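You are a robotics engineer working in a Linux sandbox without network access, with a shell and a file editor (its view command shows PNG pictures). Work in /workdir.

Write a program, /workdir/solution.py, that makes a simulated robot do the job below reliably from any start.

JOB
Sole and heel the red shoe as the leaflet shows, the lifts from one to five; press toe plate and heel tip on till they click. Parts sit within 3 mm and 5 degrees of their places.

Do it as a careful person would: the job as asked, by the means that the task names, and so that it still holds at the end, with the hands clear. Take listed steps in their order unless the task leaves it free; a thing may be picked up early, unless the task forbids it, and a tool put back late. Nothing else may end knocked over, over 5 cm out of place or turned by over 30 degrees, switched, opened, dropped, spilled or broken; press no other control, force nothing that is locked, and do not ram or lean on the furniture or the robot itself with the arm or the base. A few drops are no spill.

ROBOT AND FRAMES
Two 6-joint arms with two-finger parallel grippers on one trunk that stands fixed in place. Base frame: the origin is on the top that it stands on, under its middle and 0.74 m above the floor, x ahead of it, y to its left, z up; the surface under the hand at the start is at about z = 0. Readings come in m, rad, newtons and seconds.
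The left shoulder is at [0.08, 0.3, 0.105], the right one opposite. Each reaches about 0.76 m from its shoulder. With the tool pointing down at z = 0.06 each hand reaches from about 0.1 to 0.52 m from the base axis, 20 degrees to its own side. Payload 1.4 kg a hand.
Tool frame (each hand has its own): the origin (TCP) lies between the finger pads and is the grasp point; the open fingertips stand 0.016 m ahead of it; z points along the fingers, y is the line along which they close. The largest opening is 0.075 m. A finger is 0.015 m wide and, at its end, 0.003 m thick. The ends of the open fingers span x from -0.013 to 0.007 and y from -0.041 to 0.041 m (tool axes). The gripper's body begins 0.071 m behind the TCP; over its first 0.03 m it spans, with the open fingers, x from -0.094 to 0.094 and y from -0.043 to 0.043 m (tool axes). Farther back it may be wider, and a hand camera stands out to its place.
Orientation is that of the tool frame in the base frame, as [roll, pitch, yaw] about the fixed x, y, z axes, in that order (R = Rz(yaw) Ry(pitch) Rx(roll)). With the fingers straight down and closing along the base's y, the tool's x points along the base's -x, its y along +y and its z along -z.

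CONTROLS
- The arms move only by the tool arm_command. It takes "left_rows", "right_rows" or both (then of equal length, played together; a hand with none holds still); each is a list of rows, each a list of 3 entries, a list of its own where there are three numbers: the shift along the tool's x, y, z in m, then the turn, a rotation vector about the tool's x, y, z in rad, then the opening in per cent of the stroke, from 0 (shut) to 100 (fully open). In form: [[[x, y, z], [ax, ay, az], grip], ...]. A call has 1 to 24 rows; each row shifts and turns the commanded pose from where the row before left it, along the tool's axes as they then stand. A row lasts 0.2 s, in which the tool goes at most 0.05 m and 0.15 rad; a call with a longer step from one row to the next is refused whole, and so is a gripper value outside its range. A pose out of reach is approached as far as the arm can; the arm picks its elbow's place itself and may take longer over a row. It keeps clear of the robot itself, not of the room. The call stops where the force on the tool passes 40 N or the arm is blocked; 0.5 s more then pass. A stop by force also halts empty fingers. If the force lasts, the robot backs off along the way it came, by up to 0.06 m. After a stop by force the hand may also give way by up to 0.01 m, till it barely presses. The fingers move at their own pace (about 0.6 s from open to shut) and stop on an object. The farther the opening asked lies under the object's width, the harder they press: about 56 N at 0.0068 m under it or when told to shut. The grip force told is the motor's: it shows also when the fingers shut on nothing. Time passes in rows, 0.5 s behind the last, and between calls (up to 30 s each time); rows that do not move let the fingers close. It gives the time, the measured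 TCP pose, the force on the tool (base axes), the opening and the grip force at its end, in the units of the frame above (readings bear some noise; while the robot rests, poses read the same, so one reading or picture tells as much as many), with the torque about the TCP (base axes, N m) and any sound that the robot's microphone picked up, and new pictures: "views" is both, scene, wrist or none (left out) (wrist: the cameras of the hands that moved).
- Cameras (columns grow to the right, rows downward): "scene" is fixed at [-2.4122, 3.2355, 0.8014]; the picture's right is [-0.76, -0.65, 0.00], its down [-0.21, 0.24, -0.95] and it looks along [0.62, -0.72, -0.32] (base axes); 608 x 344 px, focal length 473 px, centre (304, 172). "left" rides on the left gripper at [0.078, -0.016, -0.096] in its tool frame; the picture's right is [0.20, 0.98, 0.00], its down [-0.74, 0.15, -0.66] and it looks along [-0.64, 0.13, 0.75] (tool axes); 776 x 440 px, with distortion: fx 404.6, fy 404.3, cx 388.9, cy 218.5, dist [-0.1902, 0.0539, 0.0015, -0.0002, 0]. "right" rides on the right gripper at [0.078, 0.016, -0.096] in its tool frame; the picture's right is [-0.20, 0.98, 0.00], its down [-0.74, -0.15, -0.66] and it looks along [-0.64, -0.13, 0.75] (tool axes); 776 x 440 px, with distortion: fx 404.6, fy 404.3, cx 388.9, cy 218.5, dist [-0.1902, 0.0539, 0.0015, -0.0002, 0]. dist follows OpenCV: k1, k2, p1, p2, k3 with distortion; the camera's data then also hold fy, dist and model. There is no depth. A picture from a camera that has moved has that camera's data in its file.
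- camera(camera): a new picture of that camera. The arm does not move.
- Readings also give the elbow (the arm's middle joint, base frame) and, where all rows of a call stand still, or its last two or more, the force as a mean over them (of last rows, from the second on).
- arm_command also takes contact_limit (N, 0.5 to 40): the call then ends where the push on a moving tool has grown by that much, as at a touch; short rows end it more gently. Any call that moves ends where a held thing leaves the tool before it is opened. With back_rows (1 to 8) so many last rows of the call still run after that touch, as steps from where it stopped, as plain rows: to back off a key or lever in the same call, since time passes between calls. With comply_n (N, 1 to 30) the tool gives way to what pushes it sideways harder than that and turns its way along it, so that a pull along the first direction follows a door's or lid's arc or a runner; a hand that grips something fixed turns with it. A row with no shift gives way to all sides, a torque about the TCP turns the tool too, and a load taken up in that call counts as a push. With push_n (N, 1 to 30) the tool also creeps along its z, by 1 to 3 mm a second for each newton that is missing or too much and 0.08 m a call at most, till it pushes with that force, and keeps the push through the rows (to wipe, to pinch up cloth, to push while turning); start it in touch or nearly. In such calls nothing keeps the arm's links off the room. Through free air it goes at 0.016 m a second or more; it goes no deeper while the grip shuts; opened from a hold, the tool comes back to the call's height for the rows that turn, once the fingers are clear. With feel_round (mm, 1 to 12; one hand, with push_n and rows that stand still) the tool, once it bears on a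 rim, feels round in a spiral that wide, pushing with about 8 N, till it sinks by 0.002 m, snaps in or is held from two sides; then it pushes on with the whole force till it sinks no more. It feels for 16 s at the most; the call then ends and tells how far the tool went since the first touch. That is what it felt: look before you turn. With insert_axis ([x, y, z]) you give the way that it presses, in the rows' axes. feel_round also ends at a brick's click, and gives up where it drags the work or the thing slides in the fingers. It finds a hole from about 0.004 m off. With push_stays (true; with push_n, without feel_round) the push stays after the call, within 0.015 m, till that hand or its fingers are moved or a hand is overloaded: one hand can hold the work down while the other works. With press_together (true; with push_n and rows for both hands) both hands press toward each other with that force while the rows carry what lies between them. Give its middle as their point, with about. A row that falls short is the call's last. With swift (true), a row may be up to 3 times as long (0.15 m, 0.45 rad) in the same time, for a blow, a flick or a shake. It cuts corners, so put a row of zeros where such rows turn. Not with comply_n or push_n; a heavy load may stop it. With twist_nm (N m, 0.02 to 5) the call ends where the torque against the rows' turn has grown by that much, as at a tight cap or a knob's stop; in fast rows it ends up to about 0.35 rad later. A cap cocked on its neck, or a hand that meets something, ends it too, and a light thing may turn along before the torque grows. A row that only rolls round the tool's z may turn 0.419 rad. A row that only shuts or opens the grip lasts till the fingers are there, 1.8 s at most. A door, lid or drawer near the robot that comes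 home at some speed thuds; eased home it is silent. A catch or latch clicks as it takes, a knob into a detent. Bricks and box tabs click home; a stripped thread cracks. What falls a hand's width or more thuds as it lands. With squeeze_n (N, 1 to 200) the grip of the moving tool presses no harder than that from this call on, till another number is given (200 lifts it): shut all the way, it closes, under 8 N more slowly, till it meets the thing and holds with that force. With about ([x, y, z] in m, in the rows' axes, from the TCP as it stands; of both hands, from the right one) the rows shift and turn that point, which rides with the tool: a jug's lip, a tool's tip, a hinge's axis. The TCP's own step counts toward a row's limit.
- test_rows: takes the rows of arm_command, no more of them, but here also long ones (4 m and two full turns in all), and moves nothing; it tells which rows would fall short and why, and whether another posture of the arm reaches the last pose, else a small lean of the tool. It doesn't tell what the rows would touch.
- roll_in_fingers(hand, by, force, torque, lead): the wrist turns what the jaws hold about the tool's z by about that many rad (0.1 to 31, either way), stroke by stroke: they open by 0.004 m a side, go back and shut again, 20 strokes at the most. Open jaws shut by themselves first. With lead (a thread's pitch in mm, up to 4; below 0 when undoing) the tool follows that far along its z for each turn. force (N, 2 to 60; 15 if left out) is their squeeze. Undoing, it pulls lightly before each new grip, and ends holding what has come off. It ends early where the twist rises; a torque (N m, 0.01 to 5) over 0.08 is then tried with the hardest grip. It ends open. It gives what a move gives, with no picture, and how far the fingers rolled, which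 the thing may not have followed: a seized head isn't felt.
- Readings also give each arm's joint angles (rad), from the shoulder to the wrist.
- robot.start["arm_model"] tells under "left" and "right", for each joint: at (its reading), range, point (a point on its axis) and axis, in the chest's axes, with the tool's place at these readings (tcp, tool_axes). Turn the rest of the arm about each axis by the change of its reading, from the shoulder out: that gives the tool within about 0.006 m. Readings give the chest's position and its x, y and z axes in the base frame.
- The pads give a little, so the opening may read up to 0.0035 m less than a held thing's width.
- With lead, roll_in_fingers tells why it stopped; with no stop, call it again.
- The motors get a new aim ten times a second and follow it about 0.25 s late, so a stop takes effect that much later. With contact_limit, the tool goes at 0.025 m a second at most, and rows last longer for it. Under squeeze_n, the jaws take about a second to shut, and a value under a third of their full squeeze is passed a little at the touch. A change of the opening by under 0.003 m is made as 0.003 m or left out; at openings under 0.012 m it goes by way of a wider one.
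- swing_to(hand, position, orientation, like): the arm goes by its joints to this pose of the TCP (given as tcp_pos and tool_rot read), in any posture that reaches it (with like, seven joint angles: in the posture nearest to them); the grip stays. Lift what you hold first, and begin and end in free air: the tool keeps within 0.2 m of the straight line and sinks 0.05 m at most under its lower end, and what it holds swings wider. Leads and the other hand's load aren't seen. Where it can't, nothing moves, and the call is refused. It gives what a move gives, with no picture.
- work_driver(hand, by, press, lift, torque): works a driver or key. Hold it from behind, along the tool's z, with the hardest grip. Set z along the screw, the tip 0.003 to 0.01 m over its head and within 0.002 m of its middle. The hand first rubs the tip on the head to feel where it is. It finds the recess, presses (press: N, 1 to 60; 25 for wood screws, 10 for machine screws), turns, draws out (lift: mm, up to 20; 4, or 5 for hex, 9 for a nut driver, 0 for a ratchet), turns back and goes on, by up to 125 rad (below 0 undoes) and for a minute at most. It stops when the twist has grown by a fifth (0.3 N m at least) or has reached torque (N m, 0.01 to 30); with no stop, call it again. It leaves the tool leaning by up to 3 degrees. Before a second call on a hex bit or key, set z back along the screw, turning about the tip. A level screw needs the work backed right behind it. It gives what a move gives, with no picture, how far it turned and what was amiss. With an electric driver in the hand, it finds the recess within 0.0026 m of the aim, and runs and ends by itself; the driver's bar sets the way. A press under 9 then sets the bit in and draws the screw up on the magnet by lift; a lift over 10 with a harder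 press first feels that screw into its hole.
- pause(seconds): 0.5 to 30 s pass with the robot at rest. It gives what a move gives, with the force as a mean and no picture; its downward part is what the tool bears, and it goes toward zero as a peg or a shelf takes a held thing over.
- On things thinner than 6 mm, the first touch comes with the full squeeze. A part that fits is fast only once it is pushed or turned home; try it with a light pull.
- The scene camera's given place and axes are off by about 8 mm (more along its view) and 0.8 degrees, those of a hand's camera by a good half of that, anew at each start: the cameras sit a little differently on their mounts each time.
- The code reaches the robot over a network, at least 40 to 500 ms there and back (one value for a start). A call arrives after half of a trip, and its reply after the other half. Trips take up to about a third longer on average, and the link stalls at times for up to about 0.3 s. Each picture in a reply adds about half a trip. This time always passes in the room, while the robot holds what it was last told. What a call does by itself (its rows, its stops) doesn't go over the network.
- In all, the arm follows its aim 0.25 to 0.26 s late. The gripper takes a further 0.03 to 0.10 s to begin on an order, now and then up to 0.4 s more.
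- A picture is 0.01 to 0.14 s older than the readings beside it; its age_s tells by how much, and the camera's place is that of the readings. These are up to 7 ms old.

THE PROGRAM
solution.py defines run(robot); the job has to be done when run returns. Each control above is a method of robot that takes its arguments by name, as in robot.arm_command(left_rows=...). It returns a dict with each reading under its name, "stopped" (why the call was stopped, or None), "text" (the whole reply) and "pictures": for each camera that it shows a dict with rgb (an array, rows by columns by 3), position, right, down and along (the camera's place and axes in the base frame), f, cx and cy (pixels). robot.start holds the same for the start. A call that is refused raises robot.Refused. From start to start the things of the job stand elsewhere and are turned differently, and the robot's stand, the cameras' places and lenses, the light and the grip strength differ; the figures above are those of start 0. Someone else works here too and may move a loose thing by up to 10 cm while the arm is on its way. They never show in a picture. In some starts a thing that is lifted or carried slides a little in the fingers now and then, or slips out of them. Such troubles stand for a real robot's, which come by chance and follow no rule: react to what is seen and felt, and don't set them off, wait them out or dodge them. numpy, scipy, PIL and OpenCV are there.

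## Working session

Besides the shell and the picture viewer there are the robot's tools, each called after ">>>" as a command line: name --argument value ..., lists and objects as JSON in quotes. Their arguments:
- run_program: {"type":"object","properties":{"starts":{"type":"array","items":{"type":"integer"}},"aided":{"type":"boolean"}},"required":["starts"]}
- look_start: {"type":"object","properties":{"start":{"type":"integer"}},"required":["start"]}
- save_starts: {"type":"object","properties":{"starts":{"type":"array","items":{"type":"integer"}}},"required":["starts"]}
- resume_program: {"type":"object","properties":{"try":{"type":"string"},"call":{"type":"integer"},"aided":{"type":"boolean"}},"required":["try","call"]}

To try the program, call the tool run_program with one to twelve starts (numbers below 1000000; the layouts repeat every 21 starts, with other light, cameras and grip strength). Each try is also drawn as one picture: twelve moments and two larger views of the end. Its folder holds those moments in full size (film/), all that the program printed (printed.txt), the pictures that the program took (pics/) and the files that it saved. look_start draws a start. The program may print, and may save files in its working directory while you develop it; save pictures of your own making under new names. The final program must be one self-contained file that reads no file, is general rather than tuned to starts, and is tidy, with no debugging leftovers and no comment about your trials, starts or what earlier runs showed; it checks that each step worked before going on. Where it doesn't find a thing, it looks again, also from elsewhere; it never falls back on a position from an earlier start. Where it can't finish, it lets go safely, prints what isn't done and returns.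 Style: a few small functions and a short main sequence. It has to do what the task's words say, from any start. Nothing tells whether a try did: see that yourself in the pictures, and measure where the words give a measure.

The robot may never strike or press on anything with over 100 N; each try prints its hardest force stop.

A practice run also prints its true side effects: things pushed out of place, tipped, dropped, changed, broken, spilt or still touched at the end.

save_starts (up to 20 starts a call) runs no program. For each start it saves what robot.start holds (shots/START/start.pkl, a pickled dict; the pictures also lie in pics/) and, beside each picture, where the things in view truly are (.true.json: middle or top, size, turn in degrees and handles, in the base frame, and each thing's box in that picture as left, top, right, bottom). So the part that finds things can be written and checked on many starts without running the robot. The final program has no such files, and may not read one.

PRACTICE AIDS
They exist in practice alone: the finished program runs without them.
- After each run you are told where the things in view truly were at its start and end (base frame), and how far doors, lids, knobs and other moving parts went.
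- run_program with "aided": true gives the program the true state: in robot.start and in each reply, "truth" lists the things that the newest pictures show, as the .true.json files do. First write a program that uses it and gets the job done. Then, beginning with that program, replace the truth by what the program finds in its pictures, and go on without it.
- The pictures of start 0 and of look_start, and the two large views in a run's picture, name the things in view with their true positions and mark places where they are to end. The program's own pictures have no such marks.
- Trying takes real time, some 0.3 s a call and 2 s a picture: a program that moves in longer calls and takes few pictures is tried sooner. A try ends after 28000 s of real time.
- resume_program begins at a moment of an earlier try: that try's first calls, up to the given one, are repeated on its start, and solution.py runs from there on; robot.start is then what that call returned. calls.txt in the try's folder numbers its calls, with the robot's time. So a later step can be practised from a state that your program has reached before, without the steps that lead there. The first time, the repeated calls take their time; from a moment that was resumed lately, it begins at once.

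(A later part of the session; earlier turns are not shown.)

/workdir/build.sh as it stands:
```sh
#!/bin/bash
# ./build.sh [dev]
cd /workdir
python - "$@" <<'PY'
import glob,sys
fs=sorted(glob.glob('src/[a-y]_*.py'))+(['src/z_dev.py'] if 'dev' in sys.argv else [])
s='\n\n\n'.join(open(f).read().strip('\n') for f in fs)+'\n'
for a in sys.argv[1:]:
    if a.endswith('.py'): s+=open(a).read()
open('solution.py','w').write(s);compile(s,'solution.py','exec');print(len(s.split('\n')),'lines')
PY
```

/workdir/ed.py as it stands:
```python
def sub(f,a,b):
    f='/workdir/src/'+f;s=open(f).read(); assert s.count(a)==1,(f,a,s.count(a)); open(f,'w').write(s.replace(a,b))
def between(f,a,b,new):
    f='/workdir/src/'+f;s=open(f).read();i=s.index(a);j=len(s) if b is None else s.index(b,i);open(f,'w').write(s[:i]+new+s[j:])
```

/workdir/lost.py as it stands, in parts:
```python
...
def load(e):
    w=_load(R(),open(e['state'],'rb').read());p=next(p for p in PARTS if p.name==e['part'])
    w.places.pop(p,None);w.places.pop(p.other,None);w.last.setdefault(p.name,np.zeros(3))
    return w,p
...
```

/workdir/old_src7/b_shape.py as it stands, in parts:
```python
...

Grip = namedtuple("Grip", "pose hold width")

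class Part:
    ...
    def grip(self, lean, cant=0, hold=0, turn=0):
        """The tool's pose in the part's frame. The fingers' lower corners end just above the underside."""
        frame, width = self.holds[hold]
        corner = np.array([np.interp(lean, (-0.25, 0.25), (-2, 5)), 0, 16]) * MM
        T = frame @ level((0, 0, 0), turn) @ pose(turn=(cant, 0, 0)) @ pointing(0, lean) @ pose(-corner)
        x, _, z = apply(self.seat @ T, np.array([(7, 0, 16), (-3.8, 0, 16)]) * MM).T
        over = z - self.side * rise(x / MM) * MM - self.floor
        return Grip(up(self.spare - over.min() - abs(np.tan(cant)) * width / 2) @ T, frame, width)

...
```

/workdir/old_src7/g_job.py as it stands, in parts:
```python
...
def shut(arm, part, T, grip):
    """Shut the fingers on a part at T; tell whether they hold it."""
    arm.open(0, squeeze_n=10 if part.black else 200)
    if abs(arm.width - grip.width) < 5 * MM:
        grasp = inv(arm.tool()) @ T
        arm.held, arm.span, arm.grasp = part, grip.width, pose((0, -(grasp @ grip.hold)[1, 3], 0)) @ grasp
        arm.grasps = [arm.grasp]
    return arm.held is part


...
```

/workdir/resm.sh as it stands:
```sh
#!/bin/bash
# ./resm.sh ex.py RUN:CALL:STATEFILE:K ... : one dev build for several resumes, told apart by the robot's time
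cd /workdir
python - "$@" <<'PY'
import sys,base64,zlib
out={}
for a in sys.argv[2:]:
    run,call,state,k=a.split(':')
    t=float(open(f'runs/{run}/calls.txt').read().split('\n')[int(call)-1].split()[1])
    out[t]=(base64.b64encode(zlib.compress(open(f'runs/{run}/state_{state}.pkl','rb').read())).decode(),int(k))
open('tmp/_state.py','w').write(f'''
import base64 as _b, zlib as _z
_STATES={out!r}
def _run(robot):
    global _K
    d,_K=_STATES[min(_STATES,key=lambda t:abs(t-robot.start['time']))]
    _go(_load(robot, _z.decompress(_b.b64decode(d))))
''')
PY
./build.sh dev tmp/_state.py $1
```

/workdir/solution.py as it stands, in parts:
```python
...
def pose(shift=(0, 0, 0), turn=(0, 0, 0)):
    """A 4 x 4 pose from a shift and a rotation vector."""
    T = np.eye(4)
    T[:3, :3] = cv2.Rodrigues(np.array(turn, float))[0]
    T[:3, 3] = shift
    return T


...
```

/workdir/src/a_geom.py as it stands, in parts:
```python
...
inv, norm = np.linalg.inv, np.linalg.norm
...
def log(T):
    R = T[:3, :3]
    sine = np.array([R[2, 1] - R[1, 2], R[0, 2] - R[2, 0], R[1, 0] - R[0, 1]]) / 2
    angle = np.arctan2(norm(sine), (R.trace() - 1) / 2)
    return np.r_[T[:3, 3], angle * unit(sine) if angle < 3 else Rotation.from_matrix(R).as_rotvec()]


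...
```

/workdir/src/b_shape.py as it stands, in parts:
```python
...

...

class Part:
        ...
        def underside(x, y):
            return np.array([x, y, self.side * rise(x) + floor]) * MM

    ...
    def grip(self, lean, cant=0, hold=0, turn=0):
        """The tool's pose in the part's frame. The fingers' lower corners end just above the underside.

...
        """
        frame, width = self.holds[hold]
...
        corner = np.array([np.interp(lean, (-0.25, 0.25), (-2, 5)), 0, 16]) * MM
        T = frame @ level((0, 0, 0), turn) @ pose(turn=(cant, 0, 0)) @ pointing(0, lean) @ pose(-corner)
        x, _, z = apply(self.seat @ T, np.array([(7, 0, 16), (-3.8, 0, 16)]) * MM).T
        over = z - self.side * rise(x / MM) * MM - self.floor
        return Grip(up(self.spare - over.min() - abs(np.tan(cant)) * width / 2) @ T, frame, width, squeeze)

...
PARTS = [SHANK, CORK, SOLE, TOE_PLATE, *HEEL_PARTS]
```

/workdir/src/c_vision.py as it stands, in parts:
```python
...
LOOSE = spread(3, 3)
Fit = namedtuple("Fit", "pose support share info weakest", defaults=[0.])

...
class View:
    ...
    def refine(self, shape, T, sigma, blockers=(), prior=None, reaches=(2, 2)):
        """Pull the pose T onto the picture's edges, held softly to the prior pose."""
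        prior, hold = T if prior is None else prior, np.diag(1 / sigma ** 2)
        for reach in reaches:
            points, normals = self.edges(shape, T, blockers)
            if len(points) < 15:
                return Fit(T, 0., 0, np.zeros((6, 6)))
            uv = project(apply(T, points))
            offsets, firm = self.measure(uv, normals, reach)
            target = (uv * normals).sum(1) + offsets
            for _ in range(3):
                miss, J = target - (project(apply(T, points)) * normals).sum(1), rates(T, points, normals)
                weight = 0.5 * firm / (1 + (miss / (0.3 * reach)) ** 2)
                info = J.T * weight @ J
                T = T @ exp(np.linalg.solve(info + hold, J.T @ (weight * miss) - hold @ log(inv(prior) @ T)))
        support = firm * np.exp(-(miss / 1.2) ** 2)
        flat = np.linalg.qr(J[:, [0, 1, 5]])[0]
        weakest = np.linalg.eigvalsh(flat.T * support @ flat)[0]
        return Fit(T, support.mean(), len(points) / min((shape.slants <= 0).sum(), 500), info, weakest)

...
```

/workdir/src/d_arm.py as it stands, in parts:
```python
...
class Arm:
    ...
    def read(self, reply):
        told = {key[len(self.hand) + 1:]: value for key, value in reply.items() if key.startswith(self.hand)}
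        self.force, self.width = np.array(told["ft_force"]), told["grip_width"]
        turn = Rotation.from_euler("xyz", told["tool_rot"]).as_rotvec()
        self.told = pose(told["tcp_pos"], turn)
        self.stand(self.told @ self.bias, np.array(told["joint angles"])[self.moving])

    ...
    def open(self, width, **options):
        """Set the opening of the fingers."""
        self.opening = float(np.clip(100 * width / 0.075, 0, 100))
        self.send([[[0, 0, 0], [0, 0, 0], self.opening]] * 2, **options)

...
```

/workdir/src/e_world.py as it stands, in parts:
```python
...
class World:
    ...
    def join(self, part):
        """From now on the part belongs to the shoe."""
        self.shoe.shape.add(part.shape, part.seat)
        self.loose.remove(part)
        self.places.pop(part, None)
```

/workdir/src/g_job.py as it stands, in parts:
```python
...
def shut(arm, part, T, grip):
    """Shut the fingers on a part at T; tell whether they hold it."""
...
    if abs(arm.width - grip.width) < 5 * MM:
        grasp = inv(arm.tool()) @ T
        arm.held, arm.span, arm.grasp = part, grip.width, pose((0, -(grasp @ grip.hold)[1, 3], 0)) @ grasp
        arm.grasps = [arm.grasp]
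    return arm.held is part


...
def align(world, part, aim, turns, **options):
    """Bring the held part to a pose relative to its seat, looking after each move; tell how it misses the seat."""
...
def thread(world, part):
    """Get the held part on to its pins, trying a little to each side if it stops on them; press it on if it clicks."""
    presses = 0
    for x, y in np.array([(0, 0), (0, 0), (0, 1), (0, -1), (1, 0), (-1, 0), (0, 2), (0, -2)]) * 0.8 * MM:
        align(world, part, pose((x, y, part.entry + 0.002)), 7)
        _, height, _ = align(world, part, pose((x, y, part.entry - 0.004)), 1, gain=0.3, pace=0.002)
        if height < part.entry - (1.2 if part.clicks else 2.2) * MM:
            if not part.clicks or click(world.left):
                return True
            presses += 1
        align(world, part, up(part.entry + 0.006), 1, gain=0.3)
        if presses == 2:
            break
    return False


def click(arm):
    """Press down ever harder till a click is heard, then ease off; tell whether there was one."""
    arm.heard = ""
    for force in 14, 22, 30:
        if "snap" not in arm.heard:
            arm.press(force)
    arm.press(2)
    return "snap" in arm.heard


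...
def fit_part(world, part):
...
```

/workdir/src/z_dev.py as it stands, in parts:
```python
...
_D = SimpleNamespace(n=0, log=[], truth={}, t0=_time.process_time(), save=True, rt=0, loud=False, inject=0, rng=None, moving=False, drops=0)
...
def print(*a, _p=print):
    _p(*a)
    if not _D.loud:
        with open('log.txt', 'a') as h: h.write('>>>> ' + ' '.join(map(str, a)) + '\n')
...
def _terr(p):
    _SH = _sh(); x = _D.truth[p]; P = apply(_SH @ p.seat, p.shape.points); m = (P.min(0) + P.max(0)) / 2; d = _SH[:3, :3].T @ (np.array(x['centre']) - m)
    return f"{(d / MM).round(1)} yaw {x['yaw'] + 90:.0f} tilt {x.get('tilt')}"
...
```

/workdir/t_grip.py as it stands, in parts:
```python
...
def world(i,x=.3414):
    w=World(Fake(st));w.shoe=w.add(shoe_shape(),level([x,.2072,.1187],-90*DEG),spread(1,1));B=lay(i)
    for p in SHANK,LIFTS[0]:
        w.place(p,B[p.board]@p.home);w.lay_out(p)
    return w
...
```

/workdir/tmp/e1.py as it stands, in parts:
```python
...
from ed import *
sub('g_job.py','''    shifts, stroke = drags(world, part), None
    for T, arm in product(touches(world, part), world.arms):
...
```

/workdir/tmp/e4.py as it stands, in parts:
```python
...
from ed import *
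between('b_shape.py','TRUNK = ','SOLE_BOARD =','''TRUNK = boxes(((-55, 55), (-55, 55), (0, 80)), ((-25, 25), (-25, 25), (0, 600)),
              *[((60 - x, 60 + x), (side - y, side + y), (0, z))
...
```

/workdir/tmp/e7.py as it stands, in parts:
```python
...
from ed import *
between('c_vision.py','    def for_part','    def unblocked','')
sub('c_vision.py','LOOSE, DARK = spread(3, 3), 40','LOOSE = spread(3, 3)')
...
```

```bash
cd /workdir && python - <<'E'
from ed import sub
sub('b_shape.py','Grip = namedtuple("Grip", "pose hold width")','Grip = namedtuple("Grip", "pose hold width squeeze")')
sub('b_shape.py','''        """The tool's pose in the part's frame. The fingers' lower corners end just above the underside."""
        frame, width = self.holds[hold]
''','''        """The tool's pose in the part's frame. The fingers' lower corners end just above the underside.

        Rubber and the toe plate's sharp corners get a gentle squeeze.
        """
        frame, width = self.holds[hold]
        squeeze = 10 if self.black else 15 if self.clicks and hold else 200
''')
sub('b_shape.py','@ T, frame, width)','@ T, frame, width, squeeze)')
sub('g_job.py','arm.open(0, squeeze_n=10 if part.black else 200)','arm.open(0, squeeze_n=grip.squeeze)')
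E
cat > ex16.py <<'E'

def _go(world):
    _D.loud=False;_D.save=True;_D.world=world;r=world.left.robot
    for a in world.arms: a.read(r.start);a.aim=a.reading;a.limits[0]=-1.45,1.45
    part=PARTS[_K]
    fit_part(world,part);print('DONE',_terr(part) if part in _D.truth else '')
E
ls runs/038_start68/ | grep state_21; ./resm.sh ex16.py 040_start73:192:192_pick:3 038_start68:217:217_pick:3
```

```text
state_214_fit_part.pkl
state_217_pick.pkl
1832 lines
```

>>> resume_program --try "040_start73" --call 192 --aided true

```text
start 73: the program ran to its end; ended at 402 s after 70 calls; force stops 0; side effects: none; picture: runs/043_start73/film.png
truly, at the start (base frame, m): cork filler middle [0.223, 0.303, 0.022], turned -89.0 degrees; leather sole middle [0.33, 0.358, 0.04], turned -89.0 degrees; heel lift middle [0.165, -0.1, 0.023], turned -98.0 degrees; heel lift middle [0.333, -0.123, 0.023], turned -98.0 degrees; heel lift middle [0.152, -0.193, 0.023], turned -98.0 degrees; heel lift middle [0.249, -0.113, 0.023], turned -98.0 degrees; parts board middle [0.271, 0.358, 0.027], turned -89.0 degrees; leaflet middle [0.563, 0.151, 0.133], turned -89.0 degrees; parts board middle [0.242, -0.161, 0.01], turned -98.0 degrees
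truly, at the end (base frame, m): leather sole middle [0.289, 0.115, 0.139], turned -90.0 degrees; heel lift middle [0.237, -0.202, 0.023], turned -98.0 degrees; heel lift middle [0.165, -0.1, 0.023], turned -98.0 degrees; heel lift middle [0.333, -0.123, 0.023], turned -98.0 degrees; toe plate middle [0.286, 0.014, 0.16], turned -90.0 degrees; rubber heel tip middle [0.321, -0.216, 0.023], turned -98.0 degrees; parts board middle [0.242, -0.161, 0.01], turned -98.0 degrees; leaflet middle [0.563, 0.151, 0.133], turned -89.0 degrees; parts board middle [0.271, 0.358, 0.027], turned -89.0 degrees
DONE [ 0.2 -0.4  0.2] yaw 0 tilt 0
cpu 21
```

>>> resume_program --try "038_start68" --call 217 --aided true

```text
start 68: the program ran to its end; ended at 322 s after 69 calls; force stops 0; side effects: none; picture: runs/044_start68/film.png
truly, at the start (base frame, m): leather sole middle [0.341, 0.355, 0.04], turned -88.0 degrees; heel lift middle [0.23, -0.149, 0.023], turned -96.0 degrees; heel lift middle [0.156, -0.049, 0.023], turned -96.0 degrees; heel lift middle [0.324, -0.069, 0.023], turned -96.0 degrees; heel lift middle [0.145, -0.142, 0.023], turned -96.0 degrees; leaflet middle [0.547, 0.242, 0.133], turned -89.0 degrees; parts board middle [0.283, 0.353, 0.027], turned -88.0 degrees; parts board middle [0.235, -0.108, 0.01], turned -96.0 degrees
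truly, at the end (base frame, m): leather sole middle [0.339, 0.115, 0.139], turned -90.0 degrees; heel lift middle [0.23, -0.149, 0.023], turned -96.0 degrees; heel lift middle [0.156, -0.049, 0.023], turned -96.0 degrees; heel lift middle [0.324, -0.069, 0.023], turned -96.0 degrees; heel lift middle [0.145, -0.142, 0.023], turned -96.0 degrees; toe plate middle [0.336, 0.014, 0.16], turned -90.0 degrees; rubber heel tip middle [0.314, -0.162, 0.023], turned -96.0 degrees; parts board middle [0.235, -0.108, 0.01], turned -96.0 degrees; leaflet middle [0.547, 0.242, 0.133], turned -89.0 degrees; parts board middle [0.283, 0.353, 0.027], turned -88.0 degrees
DONE [ 0.2 24.6  0.2] yaw 0 tilt 0
cpu 15
```

```bash
cd /workdir; for r in 043_start73 044_start68; do echo "== $r"; grep -a "held\|>>>>\|grip \|inspected\|!!" runs/$r/log.txt | cut -c1-170; done; cat ex11.py
```

```text
== 043_start73
[2 294s] choose_grip toe plate
[3 294s]   grip left tilt 5 [-11.   1.   0.   0.   0. 180.] (np.float64(0.06568750000000001), False) at [222.5 246.6  20.3  -0.2   0.1 -88.9]
[16 320s]   held 0.83/1.2 moved [ 1.2 -1.9 -0.3 -1.4  1.  -8.5] w 0.0522
[29 337s]    !! stopped in row 5 (left hand): the force on the tool changed by as much as w []
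[36 354s] choose_grip toe plate
[37 354s]   grip left tilt 21 [ 0. -0.  0.  0.  0. 90.] (np.float64(0.03577740740740741), True) at [ 158.9  139.4    0.7    0.     0.1 -120.8]
[65 395s]    !! None ['heard: snap']
[70 402s]   inspected toe plate True [ 0.   0.3  0.1 -0.1 -0.  -0.1] [ 0.2 -0.4  0.2] yaw 0 tilt 0
>>>> DONE [ 0.2 -0.4  0.2] yaw 0 tilt 0
>>>> cpu 21
== 044_start68
[2 240s] choose_grip toe plate
[3 240s]   grip left tilt 5 [-11.   1.   0.   0.   0. 180.] (np.float64(0.06568750000000001), False) at [221.5 237.5  21.8  -0.1   0.7 -87.9]
[26 269s]   held 0.66/1.2 moved [-0.1 -0.1 -0.2 -0.  -0.3 -0.2] w 0.0531
[28 272s]    !! stopped in row 5 (left hand): the force on the tool changed by as much as w []
[35 285s] choose_grip toe plate
[36 285s]   grip left tilt 18 [ 0. -0.  0.  0.  0. 90.] (np.float64(0.03577740740740741), True) at [ 181.3   99.1    1.8   -0.     0.1 -120.5]
[64 315s]    !! None ['heard: snap']
[69 321s]   inspected toe plate True [-0.2  1.   0.3 -0.2 -0.  -0. ] [ 0.2 24.6  0.2] yaw 0 tilt 0
>>>> DONE [ 0.2 24.6  0.2] yaw 0 tilt 0
>>>> cpu 15

def _run(robot):
    world=World(robot);_D.world=world
    _D.rng=np.random.default_rng(int(abs(robot.start['left_tcp_pos'][2])*1e4+robot.start['pictures']['left']['f']*100))
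    calibrate(world);locate(world,LIFTS[0]);locate(world,SHANK)
    order=[PARTS[k] for k in _D.rng.permutation([0,1,3,4,5,6,7,8,9])[:6]]+[SOLE]*int(_D.rng.random()<.5)
    for part in order:
        drops=0;lost=False
        for k in range(9):
            try:
                side=locate(world,part)
                x=_D.truth.get(part,{})
                if lost: print('DROP',part.name,'side',side.side,'truth',x.get('centre'),x.get('tilt'),'call',_D.n)
                _snap(world,f'state_{_D.n}_grip.pkl')
                arm, grip, opening, direct = choose_grip(world, side)
                pick(world, arm, side, grip, opening);lost=False
                if drops==2: set_down(world,arm);break
                if not direct:
                    _D.inject,_D.drops=(.3 if drops==0 and side is part else 0),1
                    set_down(world, arm if side is part else turn_over(world, arm));continue
                _D.inject,_D.drops=1,1
                travel(world, arm, up(part.entry + 0.018) @ world.seat(part) @ inv(arm.grasp))
            except Missed as e:
                _D.inject=0
                if 'slipped' in str(e): drops+=1;lost=True
                else: print(e,_D.n)
                recover(world);_snap(world,f'state_{_D.n}_lost.pkl')
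            except Failed as e:
                x=_D.truth.get(part,{});print('FAILED',e,x.get('centre'),x.get('tilt'),'call',_D.n);_D.inject=0;recover(world);break
            _D.inject=0
```

```bash
cd /workdir && python - <<'E'
import glob,pickle,collections
C=collections.Counter();H=collections.Counter()
for f in sorted(glob.glob('runs/*/log.pkl')):
    try: L=pickle.load(open(f,'rb'))
    except Exception as e: continue
    for name,kw,rep in L[1:]:
        h=str(rep.get('heard',''))
        if h:
            H[h[:40]]+=1
            if 'snap' in h:
                z=rep['left_tcp_pos'][1]
                C[('toe' if z<0.1 else 'heel',kw.get('push_n'))]+=1
print(C);print(H)
E
```

```text
Traceback (most recent call last):
  File "<stdin>", line 6, in <module>
ValueError: not enough values to unpack (expected 3, got 2)
```

```bash
cd /workdir && python - <<'E'
import glob,pickle,collections
C=collections.Counter();H=collections.Counter()
for f in sorted(glob.glob('runs/*/log.pkl')):
    try: L=pickle.load(open(f,'rb'))
    except Exception as e: continue
    for e in L[1:]:
        if len(e)!=3 or not isinstance(e[2],dict): continue
        name,kw,rep=e
        h=str(rep.get('heard',''))
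        if h:
            H[h[:40]]+=1
            if 'snap' in h:
                z=rep['left_tcp_pos'][1]
                C[('toe' if z<0.1 else 'heel',kw.get('push_n'))]+=1
print(C);print(H)
E
```

```text
Counter({('heel', 14): 17, ('toe', 22): 16, ('toe', 14): 10, ('heel', 22): 6, ('toe', 25): 3, ('heel', 25): 3, ('toe', 30): 2, ('heel', 30): 1, ('toe', 18): 1, ('heel', 2): 1})
Counter({'snap': 60, 'thud': 26})
```

```bash
cd /workdir && python - <<'E'
import glob,pickle,collections
for f in sorted(glob.glob('runs/*/log.pkl')):
    try: L=pickle.load(open(f,'rb'))
    except Exception as e: continue
    out=[]
    for i,e in enumerate(L[1:],1):
        if len(e)!=3 or not isinstance(e[2],dict): continue
        name,kw,rep=e
        if kw.get('push_n') and 'left_rows' in kw and rep['left_tcp_pos'][2]>0.12:
            out.append(f"{'T' if rep['left_tcp_pos'][1]<0.1 else 'H'}{kw['push_n']}{'*' if 'snap' in str(rep.get('heard','')) else ''}({rep['left_ft_force'][2]:.0f})")
    if out and f>'runs/02': print(f.split('/')[1],' '.join(out)[:230])
E
```

```text
020_start1 T25(8) T30(12) T30(7) T30(3) T30(12) T30(11) T30(7) T30(5)
020_start6 T25(6) T30(7) T30(7) T30(12) T30(6) T30(10) T30(11) T30(6) T25(8) T30(12) T30(7) T30*(9) H25(8) H30(13) H30(5) H30(12) H30(10) H30(7) H30(10) H30(10) H25(10) H30*(8)
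020_start7 T25(9) T30(9) T30(12) T30(12) T30(12) T30(8) T30(10) T30(9) T25(10) T30(13) T30(6) T30(10) T30(12) T30(9) T30(9) T30(10)
020_start8 T25(12) T30(14) T30(8) T30(8) T30(7) T30(6) T30(13) T30(14) T25(12) T30*(10) H25*(7)
021_start1 T10(12) T18*(18) T28(25)
022_start1 T14(15) T22*(22) T2(-0) H14*(16) H2(4)
022_start25 T14(16) T22(22) T30(31) T2(9) T14(15) T22(22) T30(32) T2(8) T14(16) T22(22) T30(32) T2(5) T14(18) T22(22) T30(31) T2(7)
022_start26 T14(15) T22*(23) T2(5) H14(15) H22*(20) H2(7)
022_start31 T14(15) T22*(22) T2(2) H14(13) H22(23) H30(27) H2(2) H14*(14) H2(7)
022_start7 T14(16) T22*(22) T2(-2) H14*(14) H2(5)
030_start39 T14(16) T22*(19) T2(9) H14*(9) H2(3)
030_start40 T14*(10) T2(9) H14*(11) H2(0)
030_start53 T14(12) T22(22) T30(30) T2(11) T14(16) T22(22) T30(32) T2(9) T14(13) T22(22) T30(32) T2(11) T14(16) T22(23) T30(31) T2(8) T14(12) T22(22) T30(32) T2(11) T14(16) T22(22) T30(30) T2(10) T14(10) T22*(24) T2(-0) H14(14) H22*(22) H2(0)
030_start58 T14(18) T22(22) T30(31) T2(12) T14(17) T22(22) T30(30) T2(12) T14(14) T22(23) T30(33) T2(7) T14(15) T22(22) T30(32) T2(11) T14(16) T22(22) T30(31) T2(11) T14(12) T22(22) T30(31) T2(10) T14(16) T22*(23) T2(-1) H14*(16) H2(2)
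038_start63 T14(15) T22(23) T30(31) T2(10) T14(12) T22(22) T30(30) T2(10) T14(14) T22(22) T30(32) T2(10) T14(15) T22*(22) T2(2) H14*(15) H2(6)
038_start64 T14*(16) T2(0) H14*(17) H2(-1)
038_start65 T14*(13) T2(0) H14*(15) H2(-1)
038_start66 T14(15) T22*(21) T2(6) H14*(16) H2(5)
038_start67 T14*(14) T2(-2) H14*(18) H2(-0)
038_start68 T14*(17) T2(-1) H14*(20) H2(4)
038_start69 T14(17) T22*(22) T2(0) H14(18) H22(23) H30(33) H2*(1)
038_start70 T14(15) T22(23) T30(33) T2(9) T14(14) T22(20) T30(30) T2(11) T14(15) T22(23) T30(30) T2(5) T14(16) T22(22) T30(30) T2(9) T14(11) T22(23) T30(32) T2(10) T14(17) T22(23) T30(31) T2(10) T14(13) T22(22) T30(31) T2(12) T14*(12) T2(-1) 
040_start71 T14*(18) T2(-3) H14(15) H22*(23) H2(3)
040_start72 T14(15) T22*(23) T2(2) H14(14) H22*(23) H2(3)
040_start73 T14(10) T22*(22) T2(0) H14*(18) H2(6)
040_start74 T14(16) T22*(22) T2(2) H14*(15) H2(1)
040_start75 T14(15) T22*(22) T2(2) H14(15) H22*(22) H2(-0)
040_start76 T14*(13) T2(-2) H14(14) H22*(23) H2(3)
040_start77 T14(15) T22*(20) T2(10) H14*(12) H2(2)
040_start78 T14(10) T22*(23) T2(0) H14*(14) H2(0)
043_start73 T14*(16) T2(2)
044_start68 T14*(16) T2(0)
```

```bash
cd /workdir && cp -r src old_src8 && python - <<'E'
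from ed import sub
sub('g_job.py','''        align(world, part, pose((x, y, part.entry + 0.002)), 7)
''','''        align(world, part, pose((x, y, part.entry + 0.002)), 7)
        world.left.heard = ""
''')
sub('g_job.py','''    arm.heard = ""
    for force in''','''    for force in''')
sub('c_vision.py','Fit = namedtuple("Fit", "pose support share info weakest", defaults=[0.])','Fit = namedtuple("Fit", "pose support share info weakest")')
sub('c_vision.py','return Fit(T, 0., 0, np.zeros((6, 6)))','return Fit(T, 0, 0, np.zeros((6, 6)), 0)')
E
./build.sh; grep -n "open(\"\|open('\|pickle\|print(" solution.py | grep -v "arm.open\|taker.open\|giver.open"; awk 'length>130' solution.py | wc -l
```

```text
1675 lines
1657:            print(trouble)
1670:        print(f"Stopped: {trouble}. Not done: {', '.join(part.name for part in world.loose)}.")
0
```

>>> run_program --starts '[79,80,81,82,84,85,86,87]'

```text
start 79: the program ran to its end; ended at 829 s after 677 calls; force stops 0; side effects: none; picture: runs/045_start79/film.png
truly, at the start (base frame, m): shank middle [0.309, 0.46, 0.039], turned -79.0 degrees; cork filler middle [0.331, 0.356, 0.022], turned -79.0 degrees; leather sole middle [0.426, 0.43, 0.04], turned -79.0 degrees; toe plate middle [0.342, 0.297, 0.022], turned -79.0 degrees; parts board middle [0.368, 0.418, 0.027], turned -79.0 degrees; leaflet middle [0.625, 0.188, 0.133], turned -89.0 degrees; parts board middle [0.264, -0.123, 0.01], turned -110.0 degrees
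truly, at the end (base frame, m): leather sole middle [0.339, 0.115, 0.139], turned -90.0 degrees; heel lift middle [0.341, 0.199, 0.127], turned -90.0 degrees; heel lift middle [0.341, 0.199, 0.133], turned -90.0 degrees; heel lift middle [0.341, 0.199, 0.139], turned -90.0 degrees; heel lift middle [0.341, 0.198, 0.145], turned -90.0 degrees; heel lift middle [0.341, 0.197, 0.151], turned -90.0 degrees; rubber heel tip middle [0.341, 0.196, 0.158], turned -90.0 degrees; parts board middle [0.368, 0.418, 0.027], turned -79.0 degrees; parts board middle [0.264, -0.123, 0.01], turned -110.0 degrees
The lift 4 is not where it was.

start 80: the program ran to its end; ended at 796 s after 627 calls; force stops 0; side effects: none; picture: runs/045_start80/film.png
truly, at the start (base frame, m): cork filler middle [0.254, 0.347, 0.022], turned -112.0 degrees; leather sole middle [0.374, 0.357, 0.04], turned -112.0 degrees; heel lift middle [0.319, -0.185, 0.023], turned -84.0 degrees; heel lift middle [0.395, -0.086, 0.023], turned -84.0 degrees; heel lift middle [0.235, -0.196, 0.023], turned -84.0 degrees; heel lift middle [0.31, -0.096, 0.023], turned -84.0 degrees; toe plate middle [0.231, 0.291, 0.022], turned -112.0 degrees; rubber heel tip middle [0.404, -0.18, 0.023], turned -84.0 degrees; parts board middle [0.32, 0.379, 0.027], turned -112.0 degrees; parts board middle [0.315, -0.144, 0.01], turned -84.0 degrees; leaflet middle [0.606, 0.208, 0.133], turned -88.0 degrees
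truly, at the end (base frame, m): leather sole middle [0.339, 0.115, 0.139], turned -90.0 degrees; heel lift middle [0.341, 0.2, 0.127], turned -90.0 degrees; heel lift middle [0.341, 0.199, 0.133], turned -90.0 degrees; heel lift middle [0.341, 0.199, 0.139], turned -90.0 degrees; heel lift middle [0.341, 0.198, 0.145], turned -90.0 degrees; heel lift middle [0.341, 0.197, 0.151], turned -90.0 degrees; rubber heel tip middle [0.341, 0.196, 0.158], turned -90.0 degrees; parts board middle [0.32, 0.379, 0.027], turned -112.0 degrees; parts board middle [0.315, -0.144, 0.01], turned -84.0 degrees; leaflet middle [0.606, 0.208, 0.133], turned -88.0 degrees

start 81: the program ran to its end; ended at 921 s after 721 calls; force stops 0; side effects: none; picture: runs/045_start81/film.png
truly, at the start (base frame, m): shank middle [0.301, 0.426, 0.039], turned -95.0 degrees; cork filler middle [0.293, 0.32, 0.022], turned -95.0 degrees; leather sole middle [0.405, 0.365, 0.04], turned -95.0 degrees; heel lift middle [0.448, -0.169, 0.023], turned -104.0 degrees; heel lift middle [0.387, -0.059, 0.023], turned -104.0 degrees; heel lift middle [0.552, -0.101, 0.023], turned -104.0 degrees; heel lift middle [0.365, -0.15, 0.023], turned -104.0 degrees; heel lift middle [0.469, -0.082, 0.023], turned -104.0 degrees; toe plate middle [0.287, 0.261, 0.022], turned -95.0 degrees; rubber heel tip middle [0.529, -0.192, 0.023], turned -104.0 degrees; parts board middle [0.346, 0.37, 0.027], turned -95.0 degrees; leaflet middle [0.597, 0.234, 0.133], turned -88.0 degrees; parts board middle [0.458, -0.128, 0.01], turned -104.0 degrees
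truly, at the end (base frame, m): leather sole middle [0.339, 0.115, 0.139], turned -90.0 degrees; heel lift middle [0.341, 0.199, 0.127], turned -90.0 degrees; heel lift middle [0.341, 0.199, 0.133], turned -90.0 degrees; heel lift middle [0.341, 0.198, 0.139], turned -90.0 degrees; heel lift middle [0.341, 0.197, 0.145], turned -90.0 degrees; heel lift middle [0.341, 0.197, 0.151], turned -90.0 degrees; toe plate middle [0.336, 0.014, 0.16], turned -90.0 degrees; rubber heel tip middle [0.341, 0.196, 0.158], turned -90.0 degrees; parts board middle [0.346, 0.37, 0.027], turned -95.0 degrees; parts board middle [0.458, -0.128, 0.01], turned -104.0 degrees; leaflet middle [0.597, 0.234, 0.133], turned -88.0 degrees
The cork filler slipped from the fingers.

start 82: the program ran to its end; ended at 865 s after 729 calls; force stops 0; side effects: none; picture: runs/045_start82/film.png
truly, at the start (base frame, m): leather sole middle [0.358, 0.371, 0.04], turned -100.0 degrees; heel lift middle [0.336, -0.175, 0.023], turned -85.0 degrees; heel lift middle [0.413, -0.077, 0.023], turned -85.0 degrees; rubber heel tip middle [0.42, -0.171, 0.023], turned -85.0 degrees; parts board middle [0.3, 0.381, 0.027], turned -100.0 degrees; leaflet middle [0.581, 0.234, 0.133], turned -84.0 degrees; parts board middle [0.332, -0.133, 0.01], turned -85.0 degrees
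truly, at the end (base frame, m): leather sole middle [0.339, 0.115, 0.139], turned -90.0 degrees; heel lift middle [0.341, 0.199, 0.127], turned -90.0 degrees; heel lift middle [0.341, 0.199, 0.133], turned -90.0 degrees; heel lift middle [0.341, 0.199, 0.139], turned -90.0 degrees; heel lift middle [0.341, 0.198, 0.145], turned -90.0 degrees; heel lift middle [0.341, 0.197, 0.151], turned -90.0 degrees; rubber heel tip middle [0.341, 0.196, 0.158], turned -90.0 degrees; parts board middle [0.3, 0.381, 0.027], turned -100.0 degrees; parts board middle [0.332, -0.133, 0.01], turned -85.0 degrees; leaflet middle [0.581, 0.234, 0.133], turned -84.0 degrees

start 84: the program ran to its end; ended at 796 s after 649 calls; force stops 0; side effects: none; picture: runs/045_start84/film.png
truly, at the start (base frame, m): cork filler middle [0.257, 0.337, 0.022], turned -74.0 degrees; leather sole middle [0.345, 0.419, 0.04], turned -74.0 degrees; heel lift middle [0.423, -0.196, 0.023], turned -99.0 degrees; heel lift middle [0.352, -0.093, 0.023], turned -99.0 degrees; heel lift middle [0.52, -0.119, 0.023], turned -99.0 degrees; heel lift middle [0.338, -0.185, 0.023], turned -99.0 degrees; heel lift middle [0.436, -0.107, 0.023], turned -99.0 degrees; toe plate middle [0.273, 0.279, 0.022], turned -74.0 degrees; rubber heel tip middle [0.506, -0.212, 0.023], turned -99.0 degrees; leaflet middle [0.577, 0.304, 0.133], turned -87.0 degrees; parts board middle [0.289, 0.402, 0.027], turned -74.0 degrees; parts board middle [0.429, -0.155, 0.01], turned -99.0 degrees
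truly, at the end (base frame, m): leather sole middle [0.339, 0.115, 0.139], turned -90.0 degrees; heel lift middle [0.341, 0.199, 0.127], turned -90.0 degrees; heel lift middle [0.341, 0.199, 0.133], turned -90.0 degrees; heel lift middle [0.341, 0.198, 0.139], turned -90.0 degrees; heel lift middle [0.341, 0.197, 0.145], turned -90.0 degrees; heel lift middle [0.341, 0.197, 0.151], turned -90.0 degrees; toe plate middle [0.336, 0.014, 0.16], turned -90.0 degrees; rubber heel tip middle [0.341, 0.196, 0.158], turned -90.0 degrees; parts board middle [0.289, 0.402, 0.027], turned -74.0 degrees; parts board middle [0.429, -0.155, 0.01], turned -99.0 degrees; leaflet middle [0.577, 0.304, 0.133], turned -87.0 degrees
The lift 1 is not where it was.

start 85: the program ran to its end; ended at 726 s after 615 calls; force stops 0; side effects: none; picture: runs/045_start85/film.png
truly, at the start (base frame, m): cork filler middle [0.309, 0.328, 0.022], turned -76.0 degrees; leather sole middle [0.401, 0.406, 0.04], turned -76.0 degrees; heel lift middle [0.386, -0.195, 0.023], turned -113.0 degrees; heel lift middle [0.343, -0.077, 0.023], turned -113.0 degrees; heel lift middle [0.499, -0.145, 0.023], turned -113.0 degrees; heel lift middle [0.307, -0.163, 0.023], turned -113.0 degrees; heel lift middle [0.421, -0.112, 0.023], turned -113.0 degrees; toe plate middle [0.323, 0.269, 0.022], turned -76.0 degrees; rubber heel tip middle [0.463, -0.231, 0.023], turned -113.0 degrees; parts board middle [0.344, 0.392, 0.027], turned -76.0 degrees; parts board middle [0.402, -0.157, 0.01], turned -113.0 degrees; leaflet middle [0.61, 0.215, 0.133], turned -93.0 degrees
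truly, at the end (base frame, m): leather sole middle [0.339, 0.115, 0.139], turned -90.0 degrees; heel lift middle [0.341, 0.199, 0.127], turned -90.0 degrees; heel lift middle [0.341, 0.199, 0.133], turned -90.0 degrees; heel lift middle [0.341, 0.199, 0.139], turned -90.0 degrees; heel lift middle [0.341, 0.198, 0.145], turned -90.0 degrees; heel lift middle [0.341, 0.197, 0.151], turned -90.0 degrees; rubber heel tip middle [0.341, 0.196, 0.158], turned -90.0 degrees; parts board middle [0.344, 0.392, 0.027], turned -76.0 degrees; parts board middle [0.402, -0.157, 0.01], turned -113.0 degrees; leaflet middle [0.61, 0.215, 0.133], turned -93.0 degrees

start 86: the program ran to its end; ended at 734 s after 602 calls; force stops 0; side effects: none; picture: runs/045_start86/film.png
truly, at the start (base frame, m): leather sole middle [0.393, 0.405, 0.04], turned -102.0 degrees; heel lift middle [0.44, -0.192, 0.023], turned -98.0 degrees; heel lift middle [0.368, -0.09, 0.023], turned -98.0 degrees; heel lift middle [0.536, -0.113, 0.023], turned -98.0 degrees; heel lift middle [0.355, -0.183, 0.023], turned -98.0 degrees; heel lift middle [0.452, -0.103, 0.023], turned -98.0 degrees; rubber heel tip middle [0.524, -0.206, 0.023], turned -98.0 degrees; parts board middle [0.335, 0.418, 0.027], turned -102.0 degrees; parts board middle [0.445, -0.151, 0.01], turned -98.0 degrees; leaflet middle [0.612, 0.226, 0.133], turned -89.0 degrees
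truly, at the end (base frame, m): leather sole middle [0.339, 0.115, 0.139], turned -90.0 degrees; heel lift middle [0.341, 0.2, 0.127], turned -90.0 degrees; heel lift middle [0.341, 0.199, 0.133], turned -90.0 degrees; heel lift middle [0.341, 0.198, 0.139], turned -90.0 degrees; heel lift middle [0.341, 0.198, 0.145], turned -90.0 degrees; heel lift middle [0.341, 0.197, 0.151], turned -90.0 degrees; rubber heel tip middle [0.341, 0.196, 0.158], turned -90.0 degrees; parts board middle [0.335, 0.418, 0.027], turned -102.0 degrees; parts board middle [0.445, -0.151, 0.01], turned -98.0 degrees; leaflet middle [0.612, 0.226, 0.133], turned -89.0 degrees

start 87: the program ran to its end; ended at 866 s after 622 calls; force stops 0; side effects: none; picture: runs/045_start87/film.png
truly, at the start (base frame, m): leather sole middle [0.376, 0.371, 0.04], turned -111.0 degrees; heel lift middle [0.439, -0.162, 0.023], turned -122.0 degrees; heel lift middle [0.366, -0.119, 0.023], turned -122.0 degrees; rubber heel tip middle [0.389, -0.242, 0.023], turned -122.0 degrees; parts board middle [0.321, 0.392, 0.027], turned -111.0 degrees; leaflet middle [0.599, 0.28, 0.133], turned -89.0 degrees; parts board middle [0.341, -0.159, 0.01], turned -122.0 degrees
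truly, at the end (base frame, m): leather sole middle [0.339, 0.115, 0.139], turned -90.0 degrees; heel lift middle [0.341, 0.199, 0.127], turned -90.0 degrees; heel lift middle [0.341, 0.199, 0.133], turned -90.0 degrees; heel lift middle [0.341, 0.198, 0.139], turned -90.0 degrees; heel lift middle [0.341, 0.198, 0.145], turned -90.0 degrees; heel lift middle [0.341, 0.197, 0.151], turned -90.0 degrees; rubber heel tip middle [0.341, 0.196, 0.158], turned -90.0 degrees; parts board middle [0.321, 0.392, 0.027], turned -111.0 degrees; parts board middle [0.341, -0.159, 0.01], turned -122.0 degrees; leaflet middle [0.599, 0.28, 0.133], turned -89.0 degrees
```

```bash
cd /workdir && cp solution.py solution_v1.py && ls runs/045_start79 && ls runs/045_start79/film | head -20 && ls runs/045_start79/pics | wc -l && ls runs/045_start79/pics | sed -n 1,6p && ls runs/045_start79/pics | tail -4
```

```text
calls.txt
film
film.png
pics
printed.txt
solution.py
00_0s.png
01_38s.png
02_75s.png
03_97s.png
04_136s.png
05_196s.png
06_272s.png
07_376s.png
08_520s.png
09_625s.png
10_737s.png
11_829s.png
520
000_left.json
000_left.png
000_right.json
000_right.png
000_scene.json
000_scene.png
719_left.json
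719_left.png
726_left.json
726_left.png
```

View /workdir/runs/045_start79/film.png

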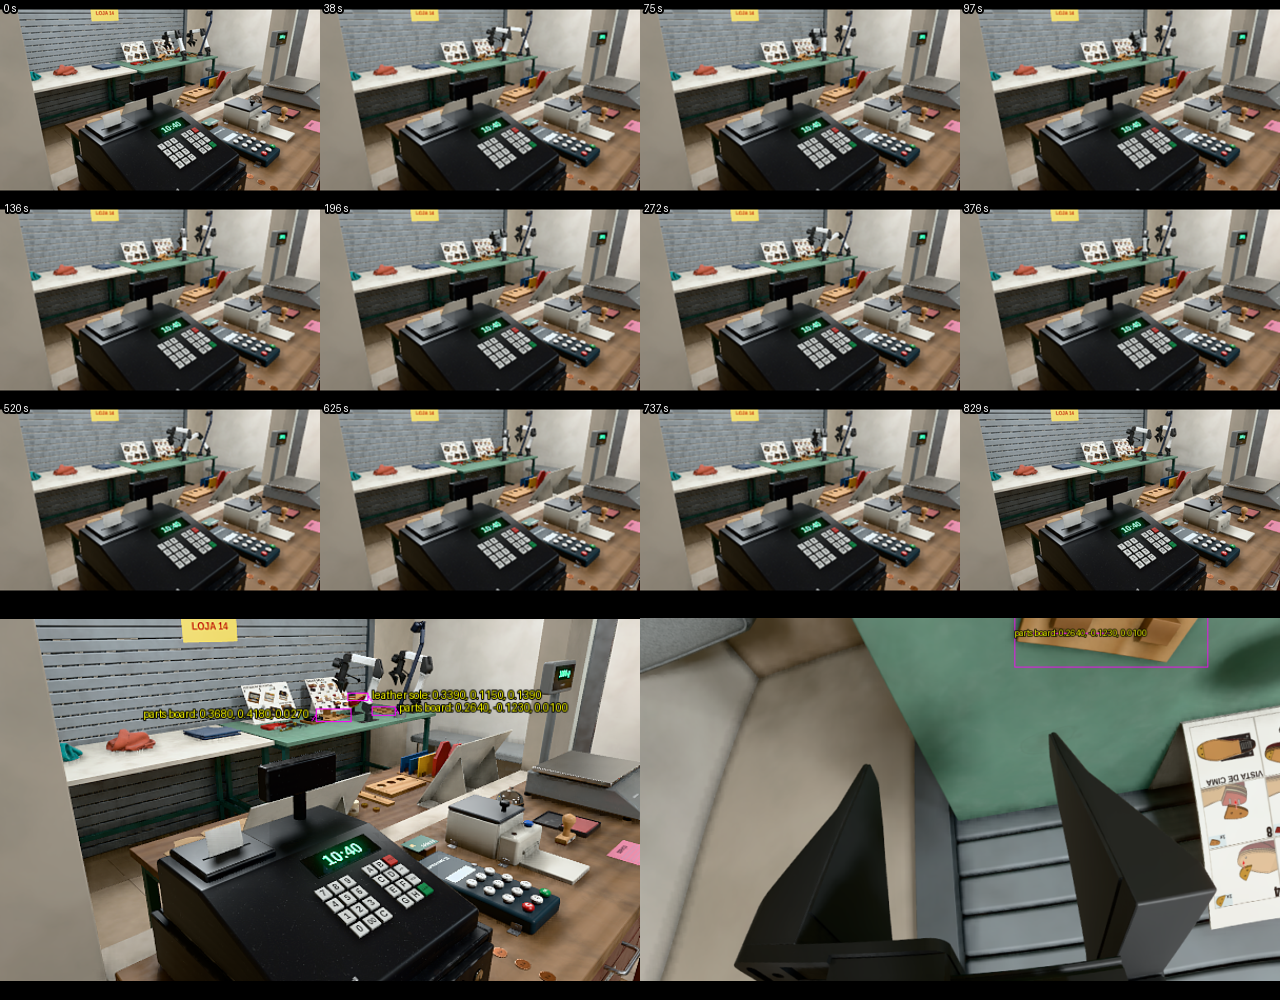

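```bash
cd /workdir && cat runs/045_start79/pics/726_left.json | cut -c1-600; cat > verify.py <<'E'
# python verify.py out.png RUN...: close-ups of shank+cork (before the sole), toe plate (last seen) and heel (end)
import sys,glob,json,cv2,numpy as np
def load(run):
    P=[]
    for f in sorted(glob.glob(f'runs/{run}/pics/*_left.json'),key=lambda f:int(f.split('/')[-1].split('_')[0])):
        j=json.load(open(f));j=j.get('camera',j) if isinstance(j.get('camera'),dict) else j
        R=np.array([j['right'],j['down'],j['along']]).T;c=np.array(j['position'])
        Rt=np.array([[.2,.98,0],[-.74,.15,-.66],[-.64,.13,.75]]).T
        tcp=c-R@Rt.T@np.array([.078,-.016,-.096])
        P.append((f[:-5]+'.png',R,c,tcp))
    return P
def uv(p,X):
    x=p[1].T@(X-p[2]);return np.array([388,220])+400*x[:2]/x[2],x[2]
def crop(p,text,centre=None,w=776):
    im=cv2.imread(p[0]);h=int(w*440/776)
    if centre is not None:
        x=int(np.clip(centre[0]-w/2,0,776-w));y=int(np.clip(centre[1]-h/2,0,440-h));im=im[y:y+h,x:x+w]
    im=cv2.resize(im,(388,220),interpolation=cv2.INTER_AREA)
    cv2.putText(im,text+' '+p[0].split('/')[-1][:-9],(4,14),0,.45,(0,255,255),1,cv2.LINE_AA);return im
rows=[]
for run in sys.argv[2:]:
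    P=load(run);end=P[-1];heel=end[3]
    def near(p,X,r): return np.linalg.norm((p[3]-X)[:2])<r and p[3][2]>.125
    toeX=heel+np.array([-.005,-.185,0]);corkX=heel+np.array([-.003,-.146,0]);shankX=heel+np.array([0,-.05,0])
    t=[i for i,p in enumerate(P) if near(p,toeX,.022)][-1]
    c=[i for i,p in enumerate(P[:t]) if near(p,corkX,.02) and p[3][2]<.215][-1]
    s0=[i for i,p in enumerate(P[:c]) if near(p,shankX,.025) and p[3][2]<.19]
    s=s0[-1]
    rows.append(np.hstack([crop(P[s],run[4:]+' shank',(388,150),520),crop(P[c],'cork',(388,150),520),crop(P[t],'toe',(388,150),420),crop(end,'heel',(388,150),420)]))
cv2.imwrite(sys.argv[1],np.vstack(rows))
E
python verify.py tmp/v1.png 045_start79 045_start80 045_start81 045_start82; python verify.py tmp/v2.png 045_start84 045_start85 045_start86 045_start87
```

```text
{"position": [0.2447, 0.1758, 0.2611], "right": [-0.2472, 0.9674, -0.0554], "down": [0.5355, 0.184, 0.8242], "along": [0.8076, 0.1741, -0.5635], "f": 404.6, "cx": 388.9, "cy": 218.5, "fy": 404.3, "dist": [-0.1902, 0.0539, 0.0015, -0.0002, 0], "model": "radial", "age_s": 0.114}
```

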